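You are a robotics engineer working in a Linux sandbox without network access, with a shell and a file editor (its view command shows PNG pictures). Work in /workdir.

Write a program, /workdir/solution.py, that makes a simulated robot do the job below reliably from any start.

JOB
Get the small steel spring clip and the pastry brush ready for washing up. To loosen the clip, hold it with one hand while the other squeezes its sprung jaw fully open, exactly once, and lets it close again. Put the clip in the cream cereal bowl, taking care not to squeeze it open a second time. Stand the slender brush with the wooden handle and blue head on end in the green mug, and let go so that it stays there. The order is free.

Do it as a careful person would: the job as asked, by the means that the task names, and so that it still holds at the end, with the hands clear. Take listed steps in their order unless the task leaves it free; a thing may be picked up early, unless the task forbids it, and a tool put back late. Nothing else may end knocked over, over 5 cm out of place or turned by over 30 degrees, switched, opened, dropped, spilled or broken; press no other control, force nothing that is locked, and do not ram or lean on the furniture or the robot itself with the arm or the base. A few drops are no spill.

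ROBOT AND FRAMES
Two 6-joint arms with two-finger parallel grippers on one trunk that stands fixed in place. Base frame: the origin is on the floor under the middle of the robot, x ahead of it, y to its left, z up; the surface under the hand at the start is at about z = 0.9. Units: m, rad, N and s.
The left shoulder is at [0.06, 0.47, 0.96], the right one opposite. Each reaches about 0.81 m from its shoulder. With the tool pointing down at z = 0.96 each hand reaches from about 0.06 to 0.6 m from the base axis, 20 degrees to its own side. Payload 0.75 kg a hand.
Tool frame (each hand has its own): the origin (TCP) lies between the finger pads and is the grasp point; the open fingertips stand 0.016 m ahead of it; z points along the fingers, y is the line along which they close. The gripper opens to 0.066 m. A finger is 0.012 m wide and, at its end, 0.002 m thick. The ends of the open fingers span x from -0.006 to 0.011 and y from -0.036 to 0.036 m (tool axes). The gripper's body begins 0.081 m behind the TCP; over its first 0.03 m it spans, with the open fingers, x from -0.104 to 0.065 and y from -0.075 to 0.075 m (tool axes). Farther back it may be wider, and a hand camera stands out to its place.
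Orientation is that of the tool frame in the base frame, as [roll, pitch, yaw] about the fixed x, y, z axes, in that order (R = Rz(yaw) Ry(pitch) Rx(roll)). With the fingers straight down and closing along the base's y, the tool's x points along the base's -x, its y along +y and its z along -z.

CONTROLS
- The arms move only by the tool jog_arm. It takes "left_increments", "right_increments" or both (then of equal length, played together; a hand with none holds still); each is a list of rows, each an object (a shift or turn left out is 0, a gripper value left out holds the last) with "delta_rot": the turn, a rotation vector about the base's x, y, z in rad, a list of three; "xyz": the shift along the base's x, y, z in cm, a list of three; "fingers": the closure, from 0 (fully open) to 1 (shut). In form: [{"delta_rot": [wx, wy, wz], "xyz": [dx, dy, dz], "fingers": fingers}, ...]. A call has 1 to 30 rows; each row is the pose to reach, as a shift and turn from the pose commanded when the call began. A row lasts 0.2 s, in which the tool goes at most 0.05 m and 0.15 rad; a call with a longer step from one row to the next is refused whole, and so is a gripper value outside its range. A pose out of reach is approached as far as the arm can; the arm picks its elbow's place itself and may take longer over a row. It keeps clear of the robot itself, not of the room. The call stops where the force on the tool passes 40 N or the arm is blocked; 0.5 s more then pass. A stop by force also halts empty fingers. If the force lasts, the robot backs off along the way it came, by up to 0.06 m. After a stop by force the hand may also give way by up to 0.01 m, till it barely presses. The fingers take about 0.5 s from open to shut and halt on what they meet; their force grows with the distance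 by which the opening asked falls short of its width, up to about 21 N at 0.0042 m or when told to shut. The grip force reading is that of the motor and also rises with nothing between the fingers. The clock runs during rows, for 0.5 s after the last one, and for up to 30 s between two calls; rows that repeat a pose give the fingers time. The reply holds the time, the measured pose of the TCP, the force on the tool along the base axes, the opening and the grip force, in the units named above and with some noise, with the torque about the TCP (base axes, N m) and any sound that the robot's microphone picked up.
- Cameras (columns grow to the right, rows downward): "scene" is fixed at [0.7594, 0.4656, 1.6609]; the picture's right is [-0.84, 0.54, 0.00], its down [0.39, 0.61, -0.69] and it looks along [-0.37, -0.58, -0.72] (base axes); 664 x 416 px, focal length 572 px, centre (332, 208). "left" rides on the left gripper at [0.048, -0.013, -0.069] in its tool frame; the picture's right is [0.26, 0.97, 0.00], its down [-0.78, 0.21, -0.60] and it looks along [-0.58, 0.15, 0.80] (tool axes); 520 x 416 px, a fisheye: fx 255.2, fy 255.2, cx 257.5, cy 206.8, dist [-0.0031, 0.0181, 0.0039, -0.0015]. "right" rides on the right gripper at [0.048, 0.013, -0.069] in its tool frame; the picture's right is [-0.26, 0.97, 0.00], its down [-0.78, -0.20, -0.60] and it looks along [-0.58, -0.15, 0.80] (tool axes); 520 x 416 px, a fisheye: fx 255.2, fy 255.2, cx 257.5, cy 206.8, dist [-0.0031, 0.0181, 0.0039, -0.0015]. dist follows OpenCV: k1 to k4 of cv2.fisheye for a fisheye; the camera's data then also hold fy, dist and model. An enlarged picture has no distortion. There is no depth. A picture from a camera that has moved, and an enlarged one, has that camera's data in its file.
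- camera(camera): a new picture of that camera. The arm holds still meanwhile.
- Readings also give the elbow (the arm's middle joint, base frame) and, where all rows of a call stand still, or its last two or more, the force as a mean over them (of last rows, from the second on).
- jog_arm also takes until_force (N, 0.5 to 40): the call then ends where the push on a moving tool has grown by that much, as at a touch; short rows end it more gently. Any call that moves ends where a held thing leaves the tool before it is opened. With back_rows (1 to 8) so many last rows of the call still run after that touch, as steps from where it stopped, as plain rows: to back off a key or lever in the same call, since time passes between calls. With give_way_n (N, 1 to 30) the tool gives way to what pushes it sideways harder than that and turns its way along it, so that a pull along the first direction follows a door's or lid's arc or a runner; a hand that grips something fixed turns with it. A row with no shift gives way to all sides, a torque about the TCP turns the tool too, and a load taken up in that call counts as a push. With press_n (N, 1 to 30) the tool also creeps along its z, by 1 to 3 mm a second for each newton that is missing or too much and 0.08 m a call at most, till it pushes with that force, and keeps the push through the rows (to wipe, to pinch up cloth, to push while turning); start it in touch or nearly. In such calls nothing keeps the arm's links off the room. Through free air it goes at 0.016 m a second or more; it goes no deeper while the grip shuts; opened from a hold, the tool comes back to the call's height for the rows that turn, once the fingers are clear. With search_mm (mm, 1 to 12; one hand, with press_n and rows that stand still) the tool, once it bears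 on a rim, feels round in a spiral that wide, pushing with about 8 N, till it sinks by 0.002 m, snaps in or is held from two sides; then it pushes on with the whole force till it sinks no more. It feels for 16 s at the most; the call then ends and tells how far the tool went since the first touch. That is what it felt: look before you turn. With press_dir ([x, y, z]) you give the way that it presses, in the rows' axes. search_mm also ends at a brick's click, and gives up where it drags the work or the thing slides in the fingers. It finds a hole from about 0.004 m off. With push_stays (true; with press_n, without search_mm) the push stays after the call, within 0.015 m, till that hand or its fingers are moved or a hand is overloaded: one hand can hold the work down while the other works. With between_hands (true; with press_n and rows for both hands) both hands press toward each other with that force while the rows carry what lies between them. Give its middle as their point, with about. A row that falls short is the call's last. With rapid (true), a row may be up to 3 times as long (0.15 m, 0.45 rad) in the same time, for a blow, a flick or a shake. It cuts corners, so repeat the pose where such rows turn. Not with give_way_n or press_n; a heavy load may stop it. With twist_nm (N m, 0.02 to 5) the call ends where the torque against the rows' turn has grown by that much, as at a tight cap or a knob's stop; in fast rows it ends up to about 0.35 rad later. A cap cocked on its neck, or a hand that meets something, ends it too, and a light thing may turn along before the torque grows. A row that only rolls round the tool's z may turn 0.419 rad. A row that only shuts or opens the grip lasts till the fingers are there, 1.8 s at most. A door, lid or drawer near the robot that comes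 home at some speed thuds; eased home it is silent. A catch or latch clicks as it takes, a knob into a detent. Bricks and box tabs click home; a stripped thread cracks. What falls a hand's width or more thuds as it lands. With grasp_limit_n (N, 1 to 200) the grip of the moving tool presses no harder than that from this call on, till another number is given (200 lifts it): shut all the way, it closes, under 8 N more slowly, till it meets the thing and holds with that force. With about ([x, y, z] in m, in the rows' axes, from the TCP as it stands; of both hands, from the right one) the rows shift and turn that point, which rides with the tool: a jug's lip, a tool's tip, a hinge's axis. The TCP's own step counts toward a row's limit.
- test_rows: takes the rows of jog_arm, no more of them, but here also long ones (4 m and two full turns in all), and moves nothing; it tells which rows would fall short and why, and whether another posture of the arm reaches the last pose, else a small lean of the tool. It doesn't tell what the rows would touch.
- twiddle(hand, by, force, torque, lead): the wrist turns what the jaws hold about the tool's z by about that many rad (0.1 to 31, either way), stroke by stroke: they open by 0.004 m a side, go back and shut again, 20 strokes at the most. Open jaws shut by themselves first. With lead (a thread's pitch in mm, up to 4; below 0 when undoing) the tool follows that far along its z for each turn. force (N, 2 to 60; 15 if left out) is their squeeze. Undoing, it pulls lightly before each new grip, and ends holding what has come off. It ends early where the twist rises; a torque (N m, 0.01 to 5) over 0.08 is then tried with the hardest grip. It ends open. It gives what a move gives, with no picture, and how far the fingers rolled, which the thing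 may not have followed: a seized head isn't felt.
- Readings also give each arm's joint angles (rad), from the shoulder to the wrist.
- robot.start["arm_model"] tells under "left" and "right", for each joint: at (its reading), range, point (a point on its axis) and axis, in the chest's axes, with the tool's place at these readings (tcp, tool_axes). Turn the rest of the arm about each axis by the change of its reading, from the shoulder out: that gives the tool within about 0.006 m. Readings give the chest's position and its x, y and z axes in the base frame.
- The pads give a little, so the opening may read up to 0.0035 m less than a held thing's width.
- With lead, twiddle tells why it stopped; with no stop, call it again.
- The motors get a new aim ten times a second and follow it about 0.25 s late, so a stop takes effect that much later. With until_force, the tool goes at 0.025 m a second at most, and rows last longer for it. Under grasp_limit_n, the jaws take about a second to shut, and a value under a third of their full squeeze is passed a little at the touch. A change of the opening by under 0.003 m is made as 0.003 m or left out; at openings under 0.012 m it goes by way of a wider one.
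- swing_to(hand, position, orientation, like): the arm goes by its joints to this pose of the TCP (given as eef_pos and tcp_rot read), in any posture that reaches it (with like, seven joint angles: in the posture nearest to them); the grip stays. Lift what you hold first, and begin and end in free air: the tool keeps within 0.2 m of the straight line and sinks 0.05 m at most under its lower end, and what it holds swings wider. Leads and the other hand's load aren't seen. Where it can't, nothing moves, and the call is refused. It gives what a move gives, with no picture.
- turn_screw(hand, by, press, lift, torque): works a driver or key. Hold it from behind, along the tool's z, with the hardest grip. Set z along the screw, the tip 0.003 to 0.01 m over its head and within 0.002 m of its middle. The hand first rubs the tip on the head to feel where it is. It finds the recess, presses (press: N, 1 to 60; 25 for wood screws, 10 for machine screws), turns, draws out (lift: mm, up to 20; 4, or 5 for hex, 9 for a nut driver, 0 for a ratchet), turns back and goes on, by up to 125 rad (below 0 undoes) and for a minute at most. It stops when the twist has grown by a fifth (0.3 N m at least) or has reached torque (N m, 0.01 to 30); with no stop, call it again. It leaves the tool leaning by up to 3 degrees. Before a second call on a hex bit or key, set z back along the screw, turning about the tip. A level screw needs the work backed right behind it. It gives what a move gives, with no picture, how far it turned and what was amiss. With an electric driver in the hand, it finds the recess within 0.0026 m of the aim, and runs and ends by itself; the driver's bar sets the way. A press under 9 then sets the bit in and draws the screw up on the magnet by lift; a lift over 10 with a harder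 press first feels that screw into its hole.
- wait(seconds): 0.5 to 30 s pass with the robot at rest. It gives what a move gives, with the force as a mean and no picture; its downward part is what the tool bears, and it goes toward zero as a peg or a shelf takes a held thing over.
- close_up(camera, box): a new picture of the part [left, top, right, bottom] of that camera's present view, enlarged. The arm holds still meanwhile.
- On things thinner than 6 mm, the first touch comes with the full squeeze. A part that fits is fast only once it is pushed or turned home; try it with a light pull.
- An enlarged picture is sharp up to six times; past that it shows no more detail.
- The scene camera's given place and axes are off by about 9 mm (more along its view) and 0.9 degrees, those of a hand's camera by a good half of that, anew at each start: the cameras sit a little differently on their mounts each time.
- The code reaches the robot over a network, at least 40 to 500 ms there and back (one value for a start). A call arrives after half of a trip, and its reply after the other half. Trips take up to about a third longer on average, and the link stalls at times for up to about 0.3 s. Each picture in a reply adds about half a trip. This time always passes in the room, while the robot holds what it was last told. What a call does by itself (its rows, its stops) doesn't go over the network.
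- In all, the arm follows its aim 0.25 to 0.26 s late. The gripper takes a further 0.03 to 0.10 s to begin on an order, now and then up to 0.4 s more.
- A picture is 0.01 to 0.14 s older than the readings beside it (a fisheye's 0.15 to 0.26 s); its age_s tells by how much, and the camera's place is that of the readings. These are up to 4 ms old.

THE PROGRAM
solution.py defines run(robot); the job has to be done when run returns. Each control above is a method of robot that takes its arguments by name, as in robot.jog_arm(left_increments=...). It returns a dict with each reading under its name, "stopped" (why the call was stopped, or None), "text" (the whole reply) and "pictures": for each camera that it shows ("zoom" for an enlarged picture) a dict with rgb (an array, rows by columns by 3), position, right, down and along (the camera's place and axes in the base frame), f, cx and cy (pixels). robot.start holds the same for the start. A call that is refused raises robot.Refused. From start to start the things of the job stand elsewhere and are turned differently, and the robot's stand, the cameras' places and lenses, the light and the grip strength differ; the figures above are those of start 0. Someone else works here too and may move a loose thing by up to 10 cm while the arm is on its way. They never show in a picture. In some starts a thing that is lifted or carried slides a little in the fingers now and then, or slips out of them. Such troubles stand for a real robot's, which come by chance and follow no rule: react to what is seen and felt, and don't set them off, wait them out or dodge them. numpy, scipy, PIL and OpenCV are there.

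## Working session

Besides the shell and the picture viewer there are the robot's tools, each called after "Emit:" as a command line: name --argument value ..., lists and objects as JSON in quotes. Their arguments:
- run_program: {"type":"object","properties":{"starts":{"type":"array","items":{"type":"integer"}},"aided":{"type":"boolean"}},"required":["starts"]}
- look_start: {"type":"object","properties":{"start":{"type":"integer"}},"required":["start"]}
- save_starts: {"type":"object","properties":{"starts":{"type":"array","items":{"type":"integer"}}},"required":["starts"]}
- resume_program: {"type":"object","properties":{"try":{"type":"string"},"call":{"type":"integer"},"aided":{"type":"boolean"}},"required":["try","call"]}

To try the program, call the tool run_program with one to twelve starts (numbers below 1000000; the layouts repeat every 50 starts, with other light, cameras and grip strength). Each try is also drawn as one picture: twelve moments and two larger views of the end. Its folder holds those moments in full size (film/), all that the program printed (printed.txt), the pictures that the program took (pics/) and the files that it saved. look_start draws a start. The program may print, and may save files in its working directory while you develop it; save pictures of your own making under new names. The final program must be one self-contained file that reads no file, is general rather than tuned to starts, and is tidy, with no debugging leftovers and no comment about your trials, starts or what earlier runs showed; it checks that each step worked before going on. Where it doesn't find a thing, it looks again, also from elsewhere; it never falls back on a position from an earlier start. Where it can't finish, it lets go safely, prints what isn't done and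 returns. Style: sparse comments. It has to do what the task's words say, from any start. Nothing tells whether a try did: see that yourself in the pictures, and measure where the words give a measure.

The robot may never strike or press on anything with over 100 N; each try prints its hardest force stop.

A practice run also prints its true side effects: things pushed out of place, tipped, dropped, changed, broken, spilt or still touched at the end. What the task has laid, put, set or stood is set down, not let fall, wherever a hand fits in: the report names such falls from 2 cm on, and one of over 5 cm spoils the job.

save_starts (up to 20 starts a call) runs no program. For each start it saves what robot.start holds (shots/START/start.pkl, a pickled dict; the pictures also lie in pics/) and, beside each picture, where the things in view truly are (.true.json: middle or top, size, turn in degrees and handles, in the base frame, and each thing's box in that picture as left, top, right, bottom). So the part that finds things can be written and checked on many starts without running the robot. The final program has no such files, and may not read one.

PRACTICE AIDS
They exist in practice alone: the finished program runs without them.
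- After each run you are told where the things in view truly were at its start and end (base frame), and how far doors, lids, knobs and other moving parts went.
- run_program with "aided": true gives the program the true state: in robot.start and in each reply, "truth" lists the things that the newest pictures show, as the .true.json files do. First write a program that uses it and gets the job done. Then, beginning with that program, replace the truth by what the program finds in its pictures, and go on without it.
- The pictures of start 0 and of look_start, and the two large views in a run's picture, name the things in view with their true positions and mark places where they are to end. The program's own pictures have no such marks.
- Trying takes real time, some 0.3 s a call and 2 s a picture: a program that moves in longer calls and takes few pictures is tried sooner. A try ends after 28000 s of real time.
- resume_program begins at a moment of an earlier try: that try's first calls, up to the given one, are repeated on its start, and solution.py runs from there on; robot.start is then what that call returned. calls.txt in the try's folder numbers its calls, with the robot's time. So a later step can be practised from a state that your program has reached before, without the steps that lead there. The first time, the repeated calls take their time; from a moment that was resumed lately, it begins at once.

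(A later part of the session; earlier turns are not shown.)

```bash
cd /workdir; sed -n 1,620p solution.py
```

```text
from functools import lru_cache

import cv2
import numpy as np
from scipy import ndimage
from scipy.optimize import least_squares
from scipy.spatial.distance import cdist
from scipy.spatial.transform import Rotation

UP = np.array([0.0, 0.0, 1.0])
SIDE = {"left": 1.0, "right": -1.0}
TABLE = 0.9
CELL = 0.005
GRID = np.dstack(list(np.mgrid[0.12:0.9:CELL, -0.75:0.75:CELL, TABLE:TABLE + 0.5]))  # the counter's plane
RANDOM = np.random.default_rng(0)


class Setback(Exception):
    """A step did not work out."""


# ---------------------------------------------------------------- geometry

def unit(v):
    return np.asarray(v, float) / (np.linalg.norm(v, axis=-1, keepdims=True) + 1e-12)


def rot(v):
    return cv2.Rodrigues(np.asarray(v, float))[0]


def rotvec(R):
    return Rotation.from_matrix(R).as_rotvec()


def rx(a):
    return rot([a, 0, 0])


def ry(a):
    return rot([0, a, 0])


def rz(a):
    return rot([0, 0, a])


def pose(R=np.eye(3), p=(0, 0, 0)):
    T = np.eye(4)
    T[:3, :3], T[:3, 3] = R, p
    return T


def inv(T):
    return pose(T[:3, :3].T, -T[:3, :3].T @ T[:3, 3])


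def apply(T, points):
    return np.asarray(points, float) @ T[:3, :3].T + T[:3, 3]


def shifted(T, by):
    return pose(T[:3, :3], T[:3, 3] + by)


def gap(A, B):
    """Distance and angle between two poses."""
    cos = (np.sum(A[:3, :3] * B[:3, :3]) - 1) / 2
    return np.linalg.norm(A[:3, 3] - B[:3, 3]), np.arccos(np.clip(cos, -1, 1))


def between(A, B, s):
    turn = rot(s * rotvec(B[:3, :3] @ A[:3, :3].T))
    return pose(turn @ A[:3, :3], A[:3, 3] + s * (B[:3, 3] - A[:3, 3]))


def through(R, point, place):
    """The pose with this orientation that brings a point of its own to a place."""
    return pose(R, place - R @ point)


def heading(v):
    return np.arctan2(v[1], v[0])


def placed(T, spheres):
    return np.c_[apply(T, spheres[:, :3]), spheres[:, 3]]


def ring(radius, height, angles):
    return np.c_[radius * np.cos(angles), radius * np.sin(angles), np.full(len(angles), height)]


def box(low, high):
    return np.stack(np.meshgrid(*zip(low, high)), -1).reshape(-1, 3)


def best_of(found):
    return max(list(found) + [(None, 0.0)], key=lambda f: f[1])


def cheapest(cost, low, high, draws=400, steps=150):
    """Random search within bounds, then small steps from the best: parameters (or None) and cost."""
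    low, high = np.array(low, float), np.array(high, float)
    best, least = None, np.inf
    for k in range(draws + steps):
        x = RANDOM.uniform(low, high)
        if k >= draws and best is not None:
            size = 0.12 * 0.1 ** ((k - draws) / steps)
            x = np.clip(best + RANDOM.normal(0, size * (high - low)) * (RANDOM.random(len(x)) < 0.5), low, high)
        value = cost(x)
        if value < least:
            best, least = x, value
    return best, least


# -------------------------------------------------------------- kinematics

class Kinematics:
    """A waist, two parallel joints and a spherical wrist."""

    def __init__(self, model, chest):
        used = [0, 1, 3, 4, 5, 6]
        points = np.array(model["point"]) + chest
        self.limits = np.array(model["range"])[used]
        self.sign = np.sign(model["axis"][0][2])
        self.shoulder = points[1]
        upper = points[3] - points[1]
        self.upper = np.linalg.norm(upper)
        self.fore = np.linalg.norm(points[5] - points[3])
        self.hand = np.linalg.norm(np.array(model["tcp"]) + chest - points[5])
        ahead = rz(self.sign * model["at"][0])[:, 0]
        self.bend = np.arctan2(upper @ ahead, upper[2]) - model["at"][1]
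        self.skew = np.eye(3)  # turns the hand from how it is read to how it is seen to stand

    def links(self, q):
        waist = rz(self.sign * q[0])
        elbow = self.shoulder + self.upper * (waist @ ry(q[1] + self.bend))[:, 2]
        fore = waist @ ry(q[1] + q[2])
        return elbow, elbow + self.fore * fore[:, 2], fore

    def forward(self, q):
        _, wrist, fore = self.links(q)
        R = fore @ rz(self.sign * q[3]) @ ry(q[4]) @ rz(self.sign * q[5])
        return pose(self.skew @ R, wrist + self.hand * R[:, 2])

    def inverse(self, T, spare=1.0):
        """Joints for a pose, clear of the limits, a stretched arm and a straight wrist; else None."""
        R = self.skew.T @ T[:3, :3]
        d = T[:3, 3] - self.hand * R[:, 2] - self.shoulder
        span = np.linalg.norm(d)
        if not 0.14 < span < self.upper + self.fore - 0.004 - 0.010 * spare or np.hypot(d[0], d[1]) < 0.08:
            return None
        waist, slope = heading(d), np.arctan2(np.hypot(d[0], d[1]), d[2])
        a = np.arccos((self.upper ** 2 + span ** 2 - self.fore ** 2) / (2 * self.upper * span))
        b = np.arccos((self.fore ** 2 + span ** 2 - self.upper ** 2) / (2 * self.fore * span))
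        lift = slope - a - self.bend
        W = (rz(waist) @ ry(slope + b)).T @ R
        q = np.array([self.sign * waist, lift, slope + b - lift, self.sign * np.arctan2(W[1, 2], W[0, 2]),
                      np.arccos(np.clip(W[2, 2], -1, 1)), self.sign * np.arctan2(W[2, 1], -W[2, 0])])
        return q if self.allows(q, spare) else None

    def allows(self, q, spare=0.0):
        margin = 0.02 + 0.05 * spare
        folded = 0.65 * np.cos(q[4]) + 0.76 * np.sin(q[4]) * np.cos(q[5])  # the hand's bracket against the forearm
        return (np.all(q > self.limits[:, 0] + margin) and np.all(q < self.limits[:, 1] - margin)
                and q[4] > 0.1 + 0.15 * spare and folded > -0.85 + 0.05 * spare)

# ---------------------------------------------------------------- pictures

def sample(image, uv, border=cv2.BORDER_CONSTANT):
    """Bilinear values of an image at an array of pixel positions."""
    flat = np.asarray(uv, np.float32).reshape(-1, 2)
    count = len(flat)
    flat = np.pad(flat, ((0, -count % 512), (0, 0))).reshape(-1, 512, 2)
    values = cv2.remap(image, flat, None, cv2.INTER_LINEAR, borderMode=border)
    return values.reshape((-1,) + image.shape[2:])[:count].reshape(uv.shape[:-1] + image.shape[2:])


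class View:
    """A picture and its camera; a hand's view also knows the tool's pose."""

    def __init__(self, picture):
        self.rgb = np.ascontiguousarray(picture["rgb"], np.uint8)
        self.height, self.width = self.rgb.shape[:2]
        axes = np.c_[picture["right"], picture["down"], picture["along"]]
        self.camera = pose(Rotation.from_matrix(axes).as_matrix(), picture["position"])
        self.f = float(picture["f"])
        self.centre = np.array([picture["cx"], picture["cy"]], float) - 0.5
        self.dist = picture["dist"] if picture.get("model") == "fisheye" else None
        self.tool = None
        self.free = np.ones(self.rgb.shape[:2], np.float32)
        if self.dist is not None:
            rows, cols = np.indices(self.free.shape)
            self.free[np.hypot(cols - self.centre[0], rows - self.centre[1]) > 1.03 * self.f] = 0
        self._slopes = self._tints = None

    def _bent(self, angle):
        return angle * (1 + np.polyval(np.r_[self.dist[::-1], 0], angle ** 2))

    def project(self, points, camera=None):
        camera = self.camera if camera is None else camera
        d = (np.asarray(points) - camera[:3, 3]) @ camera[:3, :3]
        if self.dist is None:
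            return self.centre + self.f * d[..., :2] / np.maximum(d[..., 2:], 1e-3)
        r = np.linalg.norm(d[..., :2], axis=-1, keepdims=True) + 1e-12
        return self.centre + self.f * d[..., :2] / r * self._bent(np.minimum(np.arctan2(r, d[..., 2:]), 1.6))

    def rays(self, uv):
        d = (np.asarray(uv, float) - self.centre) / self.f
        if self.dist is None:
            return unit(np.concatenate([d, np.ones_like(d[..., :1])], -1)) @ self.camera[:3, :3].T
        r = np.linalg.norm(d, axis=-1, keepdims=True) + 1e-12
        angles = np.linspace(0, 1.5, 300)
        angle = np.interp(r, self._bent(angles), angles)
        return np.concatenate([d / r * np.sin(angle), np.cos(angle)], -1) @ self.camera[:3, :3].T

    def on_plane(self, uv, z):
        rays = self.rays(uv)
        return self.camera[:3, 3] + rays * (z - self.camera[2, 3]) / np.minimum(rays[..., 2:], -0.05)

    def grounded(self, T):
        """A pose seen from afar, moved along the line of sight onto the counter."""
        ray = T[:3, 3] - self.camera[:3, 3]
        return shifted(T, ray * (TABLE - T[2, 3]) / ray[2])

    def scale(self, point):
        """Pixels per metre at a point."""
        d = np.asarray(point) - self.camera[:3, 3]
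        depth = np.linalg.norm(d, axis=-1) if self.dist is not None else d @ self.camera[:3, 2]
        return self.f / np.maximum(depth, 0.01)

    def sees(self, points):
        return sample(self.free, self.project(points)) > 0.99

    def slopes(self):
        """The brightness gradient, in units of what stands out from the grain."""
        if self._slopes is None:
            grey = np.sqrt(cv2.cvtColor(self.rgb.astype(np.float32), cv2.COLOR_RGB2GRAY) + 12)
            grey = cv2.GaussianBlur(grey, (0, 0), 0.6)
            g = np.dstack([cv2.Scharr(grey, cv2.CV_32F, 1, 0), cv2.Scharr(grey, cv2.CV_32F, 0, 1)]) / 32
            self._slopes = g / np.float32(0.09 + 2.0 * np.median(np.abs(g)))
        return self._slopes

    def tints(self):
        """How cream, green, blue and wooden each pixel is; differences hardly depend on the colour cast."""
        if self._tints is None:
            logs = np.log(cv2.GaussianBlur(self.rgb.astype(np.float32), (0, 0), 0.7) + 10)
            mix = np.float32([[0.6, 0.8, -0.5], [-1.2, 1.5, -0.3], [-0.7, 0, 0.7], [1.2, -0.2, -1.0]])
            self._tints = logs @ mix.T / np.float32(0.2)
        return self._tints


def settle(view, T, match, pivot, reaches, freedom):
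    """Pulls a model onto the picture; freedom is the covariance of its turn about the pivot and its shift."""
    stiffness, moved = np.linalg.inv(freedom), np.zeros(6)
    for reach in reaches:
        hinge = apply(T, pivot)
        reach = max(2.0, reach * view.scale(hinge))
        points, n, s, response = match(T, reach)
        best = np.argmax(response * (1 - 0.35 * (s / reach) ** 2), 1)
        offset, strength, uv = s[best], response[np.arange(len(best)), best].clip(0, 1), view.project(points)
        G = np.stack([((view.project(points + 1e-4 * e) - uv) * n).sum(1) / 1e-4 for e in np.eye(3)], 1)
        J, x = np.c_[np.cross(points - hinge, G), G], np.zeros(6)
        for k in range(6):
            w = strength ** 2 / (1 + ((offset - J @ x) / max(0.8, reach * 0.7 ** k)) ** 2) / max(1.0, 0.3 * reach) ** 2
            x = np.linalg.solve(J.T @ (J * w[:, None]) + stiffness, J.T @ (w * offset) - stiffness @ moved)
        moved += x
        T = pose(rot(x[:3]), hinge + x[3:] - rot(x[:3]) @ hinge) @ T
    return T


def leeway(turn, shift):
    return np.diag(np.r_[np.ones(3) * turn, np.ones(3) * shift]) ** 2


def lattice(view, place, shift, step, depths):
    """Places around one, spaced finely across the line of sight."""
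    ray = unit(place - view.camera[:3, 3])
    a, across = unit(np.cross(ray, view.camera[:3, 0])), np.arange(-shift, shift + 1e-6, step)
    return place + np.stack(np.meshgrid(across, across, depths), -1).reshape(-1, 3) @ [a, np.cross(ray, a), ray]


def peaks(chart, cells, least):
    """The places on the counter where a chart is highest within so many cells, the highest first."""
    highest = (chart == ndimage.maximum_filter(chart, cells)) & (chart > least)
    return GRID[highest][np.argsort(-chart[highest])]


def frame(view, points, margin, camera=None):
    """A box of a camera's picture around points."""
    padded = np.reshape(points, (-1, 1, 3)) + margin * np.r_[np.eye(3), -np.eye(3)]
    uv = view.project(padded.reshape(-1, 3), camera)
    size = np.array([view.width, view.height])
    low, high = np.clip(uv.min(0), 0, size), np.clip(uv.max(0), 0, size)
    half = np.clip((high - low) / 2, 45, 190)
    half = np.maximum(half, 0.6 * half.max())
    middle = np.clip((low + high) / 2, half, size - half)
    return [int(v) for v in np.r_[middle - half, middle + half]]

# ------------------------------------------------------ the hand and its camera

OPENING, SHUT = 0.066, 0.003
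TIP = np.array([0.0025, 0.0, 0.016])  # the middle of the fingertips in the tool frame
MOUNT = {hand: pose(Rotation.from_matrix(np.array([[0.256 * s, 0.9667, 0.0], [-0.7757, 0.2054 * s, -0.5967],
                                                   [-0.5768, 0.1528 * s, 0.8024]]).T).as_matrix(),
                    [0.0478, -0.0127 * s, -0.0704]) for hand, s in SIDE.items()}
# Cross sections of a finger: z, half width, inner and outer face.
FINGER = np.array([[16, 5.0, 0.5, 1.6], [-24, 15.5, 3.2, 15.0], [-38, 19.5, 4.0, 20.0]]) / 1000
KNUCKLE = np.array([[-38, 19.5, 4.0, 20.0], [-46, 29.0, 4.0, 22.0], [-54, 31.0, 4.0, 24.0],
                    [-62, 25.0, 4.0, 26.0], [-78, 25.0, 4.0, 36.0]]) / 1000


def finger_corners(sections, width, side):
    return np.array([[TIP[0] + e * half, side * (width / 2 + y), z]
                     for z, half, inner, outer in sections for e in (1, -1) for y in (inner, outer)])


def hide(view, corners, margin=3):
    """Marks what lies behind a convex part as not in view."""
    mix = np.linspace(0, 1, 5)[:, None, None, None]
    points = (mix * corners[None, :, None] + (1 - mix) * corners[None, None]).reshape(-1, 3)
    points = points[(points - view.camera[:3, 3]) @ view.camera[:3, 2] > 0.003]
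    if len(points) > 3:
        hull = cv2.convexHull(view.project(points).astype(np.int32))
        cv2.fillConvexPoly(view.free, hull, 0)
        cv2.polylines(view.free, [hull], True, 0, 2 * margin + 1)


def hide_fingers(view, tool, width, sides=(1, -1)):
    for side in sides:
        for sections in (FINGER, KNUCKLE):
            hide(view, apply(tool, finger_corners(sections, width, side)))


@lru_cache(maxsize=None)
def hand_spheres(width):
    """The hand as spheres in the tool frame: x, y, z, radius."""
    balls = []
    for side in (1, -1):
        for z, half, y, r in ((15, 4, 1, 1), (9, 5, 2, 2), (2, 5.5, 4, 3), (-7, 7, 5.5, 4.5), (-18, 8.5, 8, 6),
                              (-32, 11, 11, 8), (-48, 18, 13, 11), (-66, 15, 20, 14)):
            balls += [[2.5 + e * half, side * (500 * width + y), z, r] for e in (-1, 0, 1)]
    balls += [[x, y, z, 15] for x in (-14, 12) for y in (-54, -36, -18, 0, 18, 36, 54) for z in (-93, -112)]
    balls += [[52, y, -76, 17] for y in (-12, 12)] + [[36, 0, -105, 18], [-45, 0, -122, 20]]
    balls += [[x, y, z, 17] for x, z in ((-72, -119), (-93, -109)) for y in (-10, 10)]
    balls += [[0, 0, z, 36] for z in (-135, -165, -200)]
    return np.array(balls) / 1000


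def finger_outline(width):
    points, tangents = [], []
    for side in (1, -1):
        c = finger_corners(FINGER, width, side)
        for a, b, count in ((c[1], c[5], 14), (c[0], c[2], 10), (c[2], c[6], 14)):
            points += [a + t * (b - a) for t in np.linspace(0.08, 0.85, count)]
            tangents += [unit(b - a)] * count
    return np.array(points), np.array(tangents)


def normals(view, points, tangents, camera=None):
    t = unit(view.project(points + 0.001 * tangents, camera) - view.project(points, camera))
    return np.stack([-t[..., 1], t[..., 0]], -1)


def nearest_edges(view, uv, n, reach):
    """Offset and strength of the clearest edge along each normal."""
    s = np.arange(-reach, reach + 0.1, 0.25)
    t = np.c_[n[:, 1], -n[:, 0]]
    at = uv[:, None] + n[:, None] * s[None, :, None]
    g = np.mean([sample(view.slopes(), at + k * t[:, None]) for k in (-2, -1, 0, 1, 2)], 0)
    g = ndimage.gaussian_filter1d(np.abs((g * n[:, None]).sum(-1)), 2, axis=1)
    best = np.argmax(g * (1 - 0.5 * (s / reach) ** 2), 1)
    return s[best], np.tanh(g[np.arange(len(uv)), best])


def fit_mount(view, hand, width):
    """Where the camera sits on the hand, from the outline of the open fingers."""
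    points, tangents = finger_outline(width)
    n = normals(view, points, tangents, MOUNT[hand])
    blur = view.f / 200
    soft = cv2.GaussianBlur(view.slopes(), (0, 0), blur) * blur
    steps = np.arange(-0.018, 0.0181, 0.0012)
    shifts = np.stack(np.meshgrid(steps, steps, steps), -1).reshape(-1, 3)
    g = sample(soft, view.project(points[None] - shifts[:, None], MOUNT[hand]))
    x = np.r_[shifts[np.argmax(np.tanh(np.abs((g * n).sum(-1))).mean(1))], 0, 0, 0]

    def mount(x):
        return pose(rot(x[3:]) @ MOUNT[hand][:3, :3], MOUNT[hand][:3, 3] + x[:3])

    for reach in (6, 4, 2.5):
        uv = view.project(points, mount(x))
        offset, weight = nearest_edges(view, uv, n, reach)
        x = least_squares(lambda x: np.r_[weight * (((view.project(points, mount(x)) - uv) * n).sum(1) - offset),
                                          x[3:] / [0.006, 0.001, 0.006]],
                          x, loss="soft_l1", f_scale=0.7, x_scale=0.001).x
    offset, weight = nearest_edges(view, view.project(points, mount(x)), n, 3)
    agree = ((np.abs(offset) < 1.3) & (weight > 0.35)).reshape(2, -1).mean(1)
    return mount(x), agree.min()



# -------------------------------------------------------------------- arms

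PLAY = np.array([0.004, 0.028, 0.010, 0.005, 0.004, 0.004])  # the command that friction swallows at a reversal, rad


class Arm:
    def __init__(self, robot, hand):
        self.robot, self.hand = robot, hand
        self.kin = Kinematics(robot.start["arm_model"][hand], np.array(robot.start["chest position"]))
        self.read(robot.start)
        self.command, self.play, self.lag, self.way = self.q.copy(), PLAY.copy(), np.zeros(6), np.zeros(6)
        self.other = None
        self.load, self.grip = None, None  # what is held, and its pose in the tool frame
        self.mishaps = 0  # setbacks since the load was taken
        self.way_out = None  # a pose in free air, while the hand is close to something
        self.floor = TABLE  # the counter's height, as this hand last saw it
        self.mount, self.mount_match, self.skew_doubt = MOUNT[hand], 0.4, 0.07 ** 2 * np.eye(2)
        self.lens = View(robot.start["pictures"][hand])
        self.calibrate(robot.start["pictures"][hand])

    @property
    def tool(self):
        return self.kin.forward(self.q)

    def read(self, reply):
        self.q = np.array(reply[self.hand + "_joint angles"])[[0, 1, 3, 4, 5, 6]]
        self.width = reply[self.hand + "_gripper_width"]

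    def spheres(self, q, width=None):
        """The hand and the arm at these joints; without a width, as they are and with the load."""
        T, (elbow, wrist, _) = self.kin.forward(q), self.kin.links(q)
        links = np.r_[np.linspace(wrist, elbow, 8), [(elbow + self.kin.shoulder) / 2 + 0.05 * UP]]
        parts = [placed(T, hand_spheres(round(width or self.width, 3))), np.c_[links, np.full(len(links), 0.04)]]
        if self.load and width is None:
            parts.append(placed(T @ self.grip, BODIES[self.load]))
        return np.concatenate(parts)

    def follow(self, path, speed=1.0, widths=None):
        """Goes through joint waypoints, leading each joint by its friction. Returns why it stopped, if it did."""
        rows, start, last, aim = [], self.q, self.q, self.command
        middle, lead = self.lag - self.way * self.play / 2, self.command - self.q
        for k, q in enumerate(path):
            lead = np.clip(lead + 12 * (q - last), np.minimum(lead, middle - self.play / 2),
                           np.maximum(lead, middle + self.play / 2))
            fine = [self.kin.forward(aim + s * (q + lead - aim)) for s in np.linspace(0, 1, 7)]
            steps = np.array([gap(a, b) for a, b in zip(fine, fine[1:])]) / [0.04, 0.135]
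            shares = np.linspace(0, 1, int(6 * steps.max() / speed) + 2)
            if k == len(path) - 1:
                shares = np.r_[shares[:-1], 1 - shares[1] * np.array([0.45, 0.15, 0, 0, 0])]
            rows += [(aim + s * (q + lead - aim), widths and widths[k]) for s in shares[1:]]
            last, aim = q, q + lead
        stopped = None
        while rows and not stopped:
            stopped, rows = self.send(rows[:30]), rows[30:]
        turned = np.ptp([start, *path], axis=0) > np.abs(last - start) + 0.004
        self.learn_friction(np.where(turned, 0.0, self.q - start))
        self.way = np.where(turned, np.sign(lead - middle), self.way)
        self.lag = np.where(turned, self.command - self.q + middle - lead + self.way * self.play / 2, self.lag)
        if stopped:
            self.lag, self.way = np.zeros(6), np.zeros(6)
        return stopped

    def learn_friction(self, moved):
        lag, way = self.command - self.q, np.sign(moved) * (np.abs(moved) > 0.0025)
        swallowed = (self.lag - lag) * self.way
        if np.abs(moved).max() < 0.12 and lag.any():
            self.play = np.where(way * self.way < 0, 0.75 * self.play + 0.22 * swallowed, self.play)
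            self.play = np.where((way == 0) & (swallowed > self.play), 1.05 * swallowed, self.play)
            self.play = np.clip(self.play, 0.5 * PLAY, PLAY * [2.5, 1.6, 2, 1.3, 1.3, 1.3])
        self.lag = np.where((way != 0) | (swallowed < 0), lag, self.lag)
        self.way = np.where(way != 0, way, self.way)

    def send(self, rows):
        origin, increments = self.kin.forward(self.command), []
        for q, width in rows:
            T = self.kin.forward(q)
            row = {"xyz": (100 * (T[:3, 3] - origin[:3, 3])).tolist(),
                   "delta_rot": (rotvec(T[:3, :3] @ origin[:3, :3].T) @ self.kin.skew).tolist()}
            if width is not None:
                row["fingers"] = float(np.clip(1 - width / OPENING, 0, 1))
            increments.append(row)
        reply = self.robot.jog_arm(**{self.hand + "_increments": increments})
        self.read(reply)
        self.other.read(reply)
        self.command = rows[-1][0]
        if reply["stopped"]:
            self.command, self.lag, self.way = self.q.copy(), np.zeros(6), np.zeros(6)
        return reply["stopped"]

    def line(self, A, B, spare=0.0, step=0.02):
        """Joint waypoints along a straight line, or None."""
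        count = int(max(np.array(gap(A, B)) / [step, 4 * step])) + 1
        path = [self.kin.inverse(A, -0.35)]
        for k in range(count):
            q = self.kin.inverse(between(A, B, (k + 1) / count), spare)
            if q is None or (path[-1] is not None and np.abs(q - path[-1]).max() > 0.9):
                return None
            path.append(q)
        return path[1:]

    def check_load(self):
        if self.load and self.width < SHUT:
            lost, self.load = self.load, None
            raise Setback("the %s has left the %s hand" % (lost, self.hand))

    def move(self, plan, speed, insist=False):
        """Follows the path that plan() gives. Goes on after a stop if told to, or if the load only stirred."""
        for _ in range(5):
            path = plan()
            if path is None:
                raise Setback("the %s arm has no way to its next pose" % self.hand)
            stopped = self.follow(path, speed)
            self.check_load()
            if not stopped:
                return
            if not insist and "held thing" not in stopped:
                break
            speed *= 0.7
        raise Setback("the %s arm was stopped: %s" % (self.hand, stopped))

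    def go(self, T, speed=0.4, within=1.0, trims=3, insist=False):
        """Moves along a straight line and trims what is left."""
        resting = self.other.tool
        for _ in range(1 + trims):
            self.move(lambda: self.line(self.tool, T, -0.3), speed, insist)
            if not insist and gap(self.other.tool, resting)[0] > 0.006:
                raise Setback("the hands touch each other")
            if gap(self.tool, T)[0] < within:
                break
        if gap(self.tool, T)[0] > 0.02:
            raise Setback("the %s hand did not get where it was sent" % self.hand)

    def withdraw(self):
        """Returns to free air, also if the friction of a stretched arm sets off a stop."""
        if self.way_out is not None:
            way_out, self.way_out = self.way_out, None
            self.go(way_out, within=0.012, insist=True)

    def touch_down(self, T):
        """Sinks through this pose until the counter holds the hand up, and takes the pressure off."""
        held_up = 0.0
        for depth in (0.002, 0.005, 0.008, 0.011):
            aim = shifted(T, -depth * UP)
            self.go(aim, 0.25)
            self.lag = self.lag + self.q - self.kin.inverse(aim, -0.35)
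            held_up = max(0.0, held_up + (self.tool - aim)[2, 3])
            if held_up > 0.0025:
                break
        self.send([(self.q + self.lag - 0.55 * self.way * self.play, None)] * 2)

    def set_width(self, width, rows=1):
        for _ in range(3):
            widths = [*np.linspace(self.width, width, rows + 1)[1:], width, width, width]
            if "force" not in (self.send([(self.command, w) for w in widths]) or ""):
                break

    def release(self, width):
        self.load = None
        for _ in range(3):
            if self.width < width - 0.004:
                self.set_width(width, 4)

    def calibrate(self, picture):
        if self.mount_match < 0.85 and self.width > 0.06:
            mount, match = fit_mount(View(picture), self.hand, self.width)
            if match > self.mount_match:
                self.mount, self.mount_match = mount, match

    def window(self):
        """A view in the tool frame that tells what is left to see past the fingers, open or with their load."""
        view = View(self.robot.start["pictures"][self.hand])
        view.camera = self.mount
        hide_fingers(view, np.eye(4), self.width if self.load else OPENING)
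        if self.load:
            hide(view, apply(self.grip, BODIES[self.load][:, :3]), 12)
        return view

    def view_of(self, picture):
        view = View(picture)
        read = view.camera @ inv(MOUNT[self.hand])
        view.tool = pose(self.kin.skew @ read[:3, :3], read[:3, 3])
        view.camera = view.tool @ self.mount
        hide_fingers(view, view.tool, self.width)
        return view

    def look(self):
        picture = self.robot.camera(camera=self.hand)["pictures"][self.hand]
        self.calibrate(picture)
        return self.view_of(picture)

    def zoom(self, points, margin):
        part = frame(self.lens, points, margin, self.tool @ self.mount)
        return self.view_of(self.robot.close_up(camera=self.hand, box=part)["pictures"]["zoom"])

    def level(self, view, found):
        """Learns the hand's skew from things that stand on the counter; returns the correction for this view."""
        rows, values = [], []
        for name, T in found.items():
            middle = SOLIDS[name].bounds.mean(0)
            place, doubt = apply(T, middle), max(1.0, 700 / view.scale(T[:3, 3])) ** 2
            rows.append(np.cross(place - view.tool[:3, 3], UP)[:2] / (0.014 * doubt))
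            values.append((TABLE + max(middle[2], 0.005) - place[2]) / (0.014 * doubt))
            if name != "brush":
                rows += list(np.eye(2) / (0.02 * doubt))
                values += list(np.cross(T[:3, 2], UP)[:2] / (0.02 * doubt))
        if not rows:
            return np.eye(4)
        rows = np.array(rows)
        self.skew_doubt = np.linalg.inv(np.linalg.inv(self.skew_doubt + 0.008 ** 2 * np.eye(2)) + rows.T @ rows)
        turn = rot(np.r_[self.skew_doubt @ rows.T @ values, 0])
        self.kin.skew = turn @ self.kin.skew
        correction = through(turn, view.tool[:3, 3], view.tool[:3, 3])
        view.tool, view.camera = correction @ view.tool, correction @ view.camera
        return correction


class SceneCamera:
    def __init__(self, robot):
```

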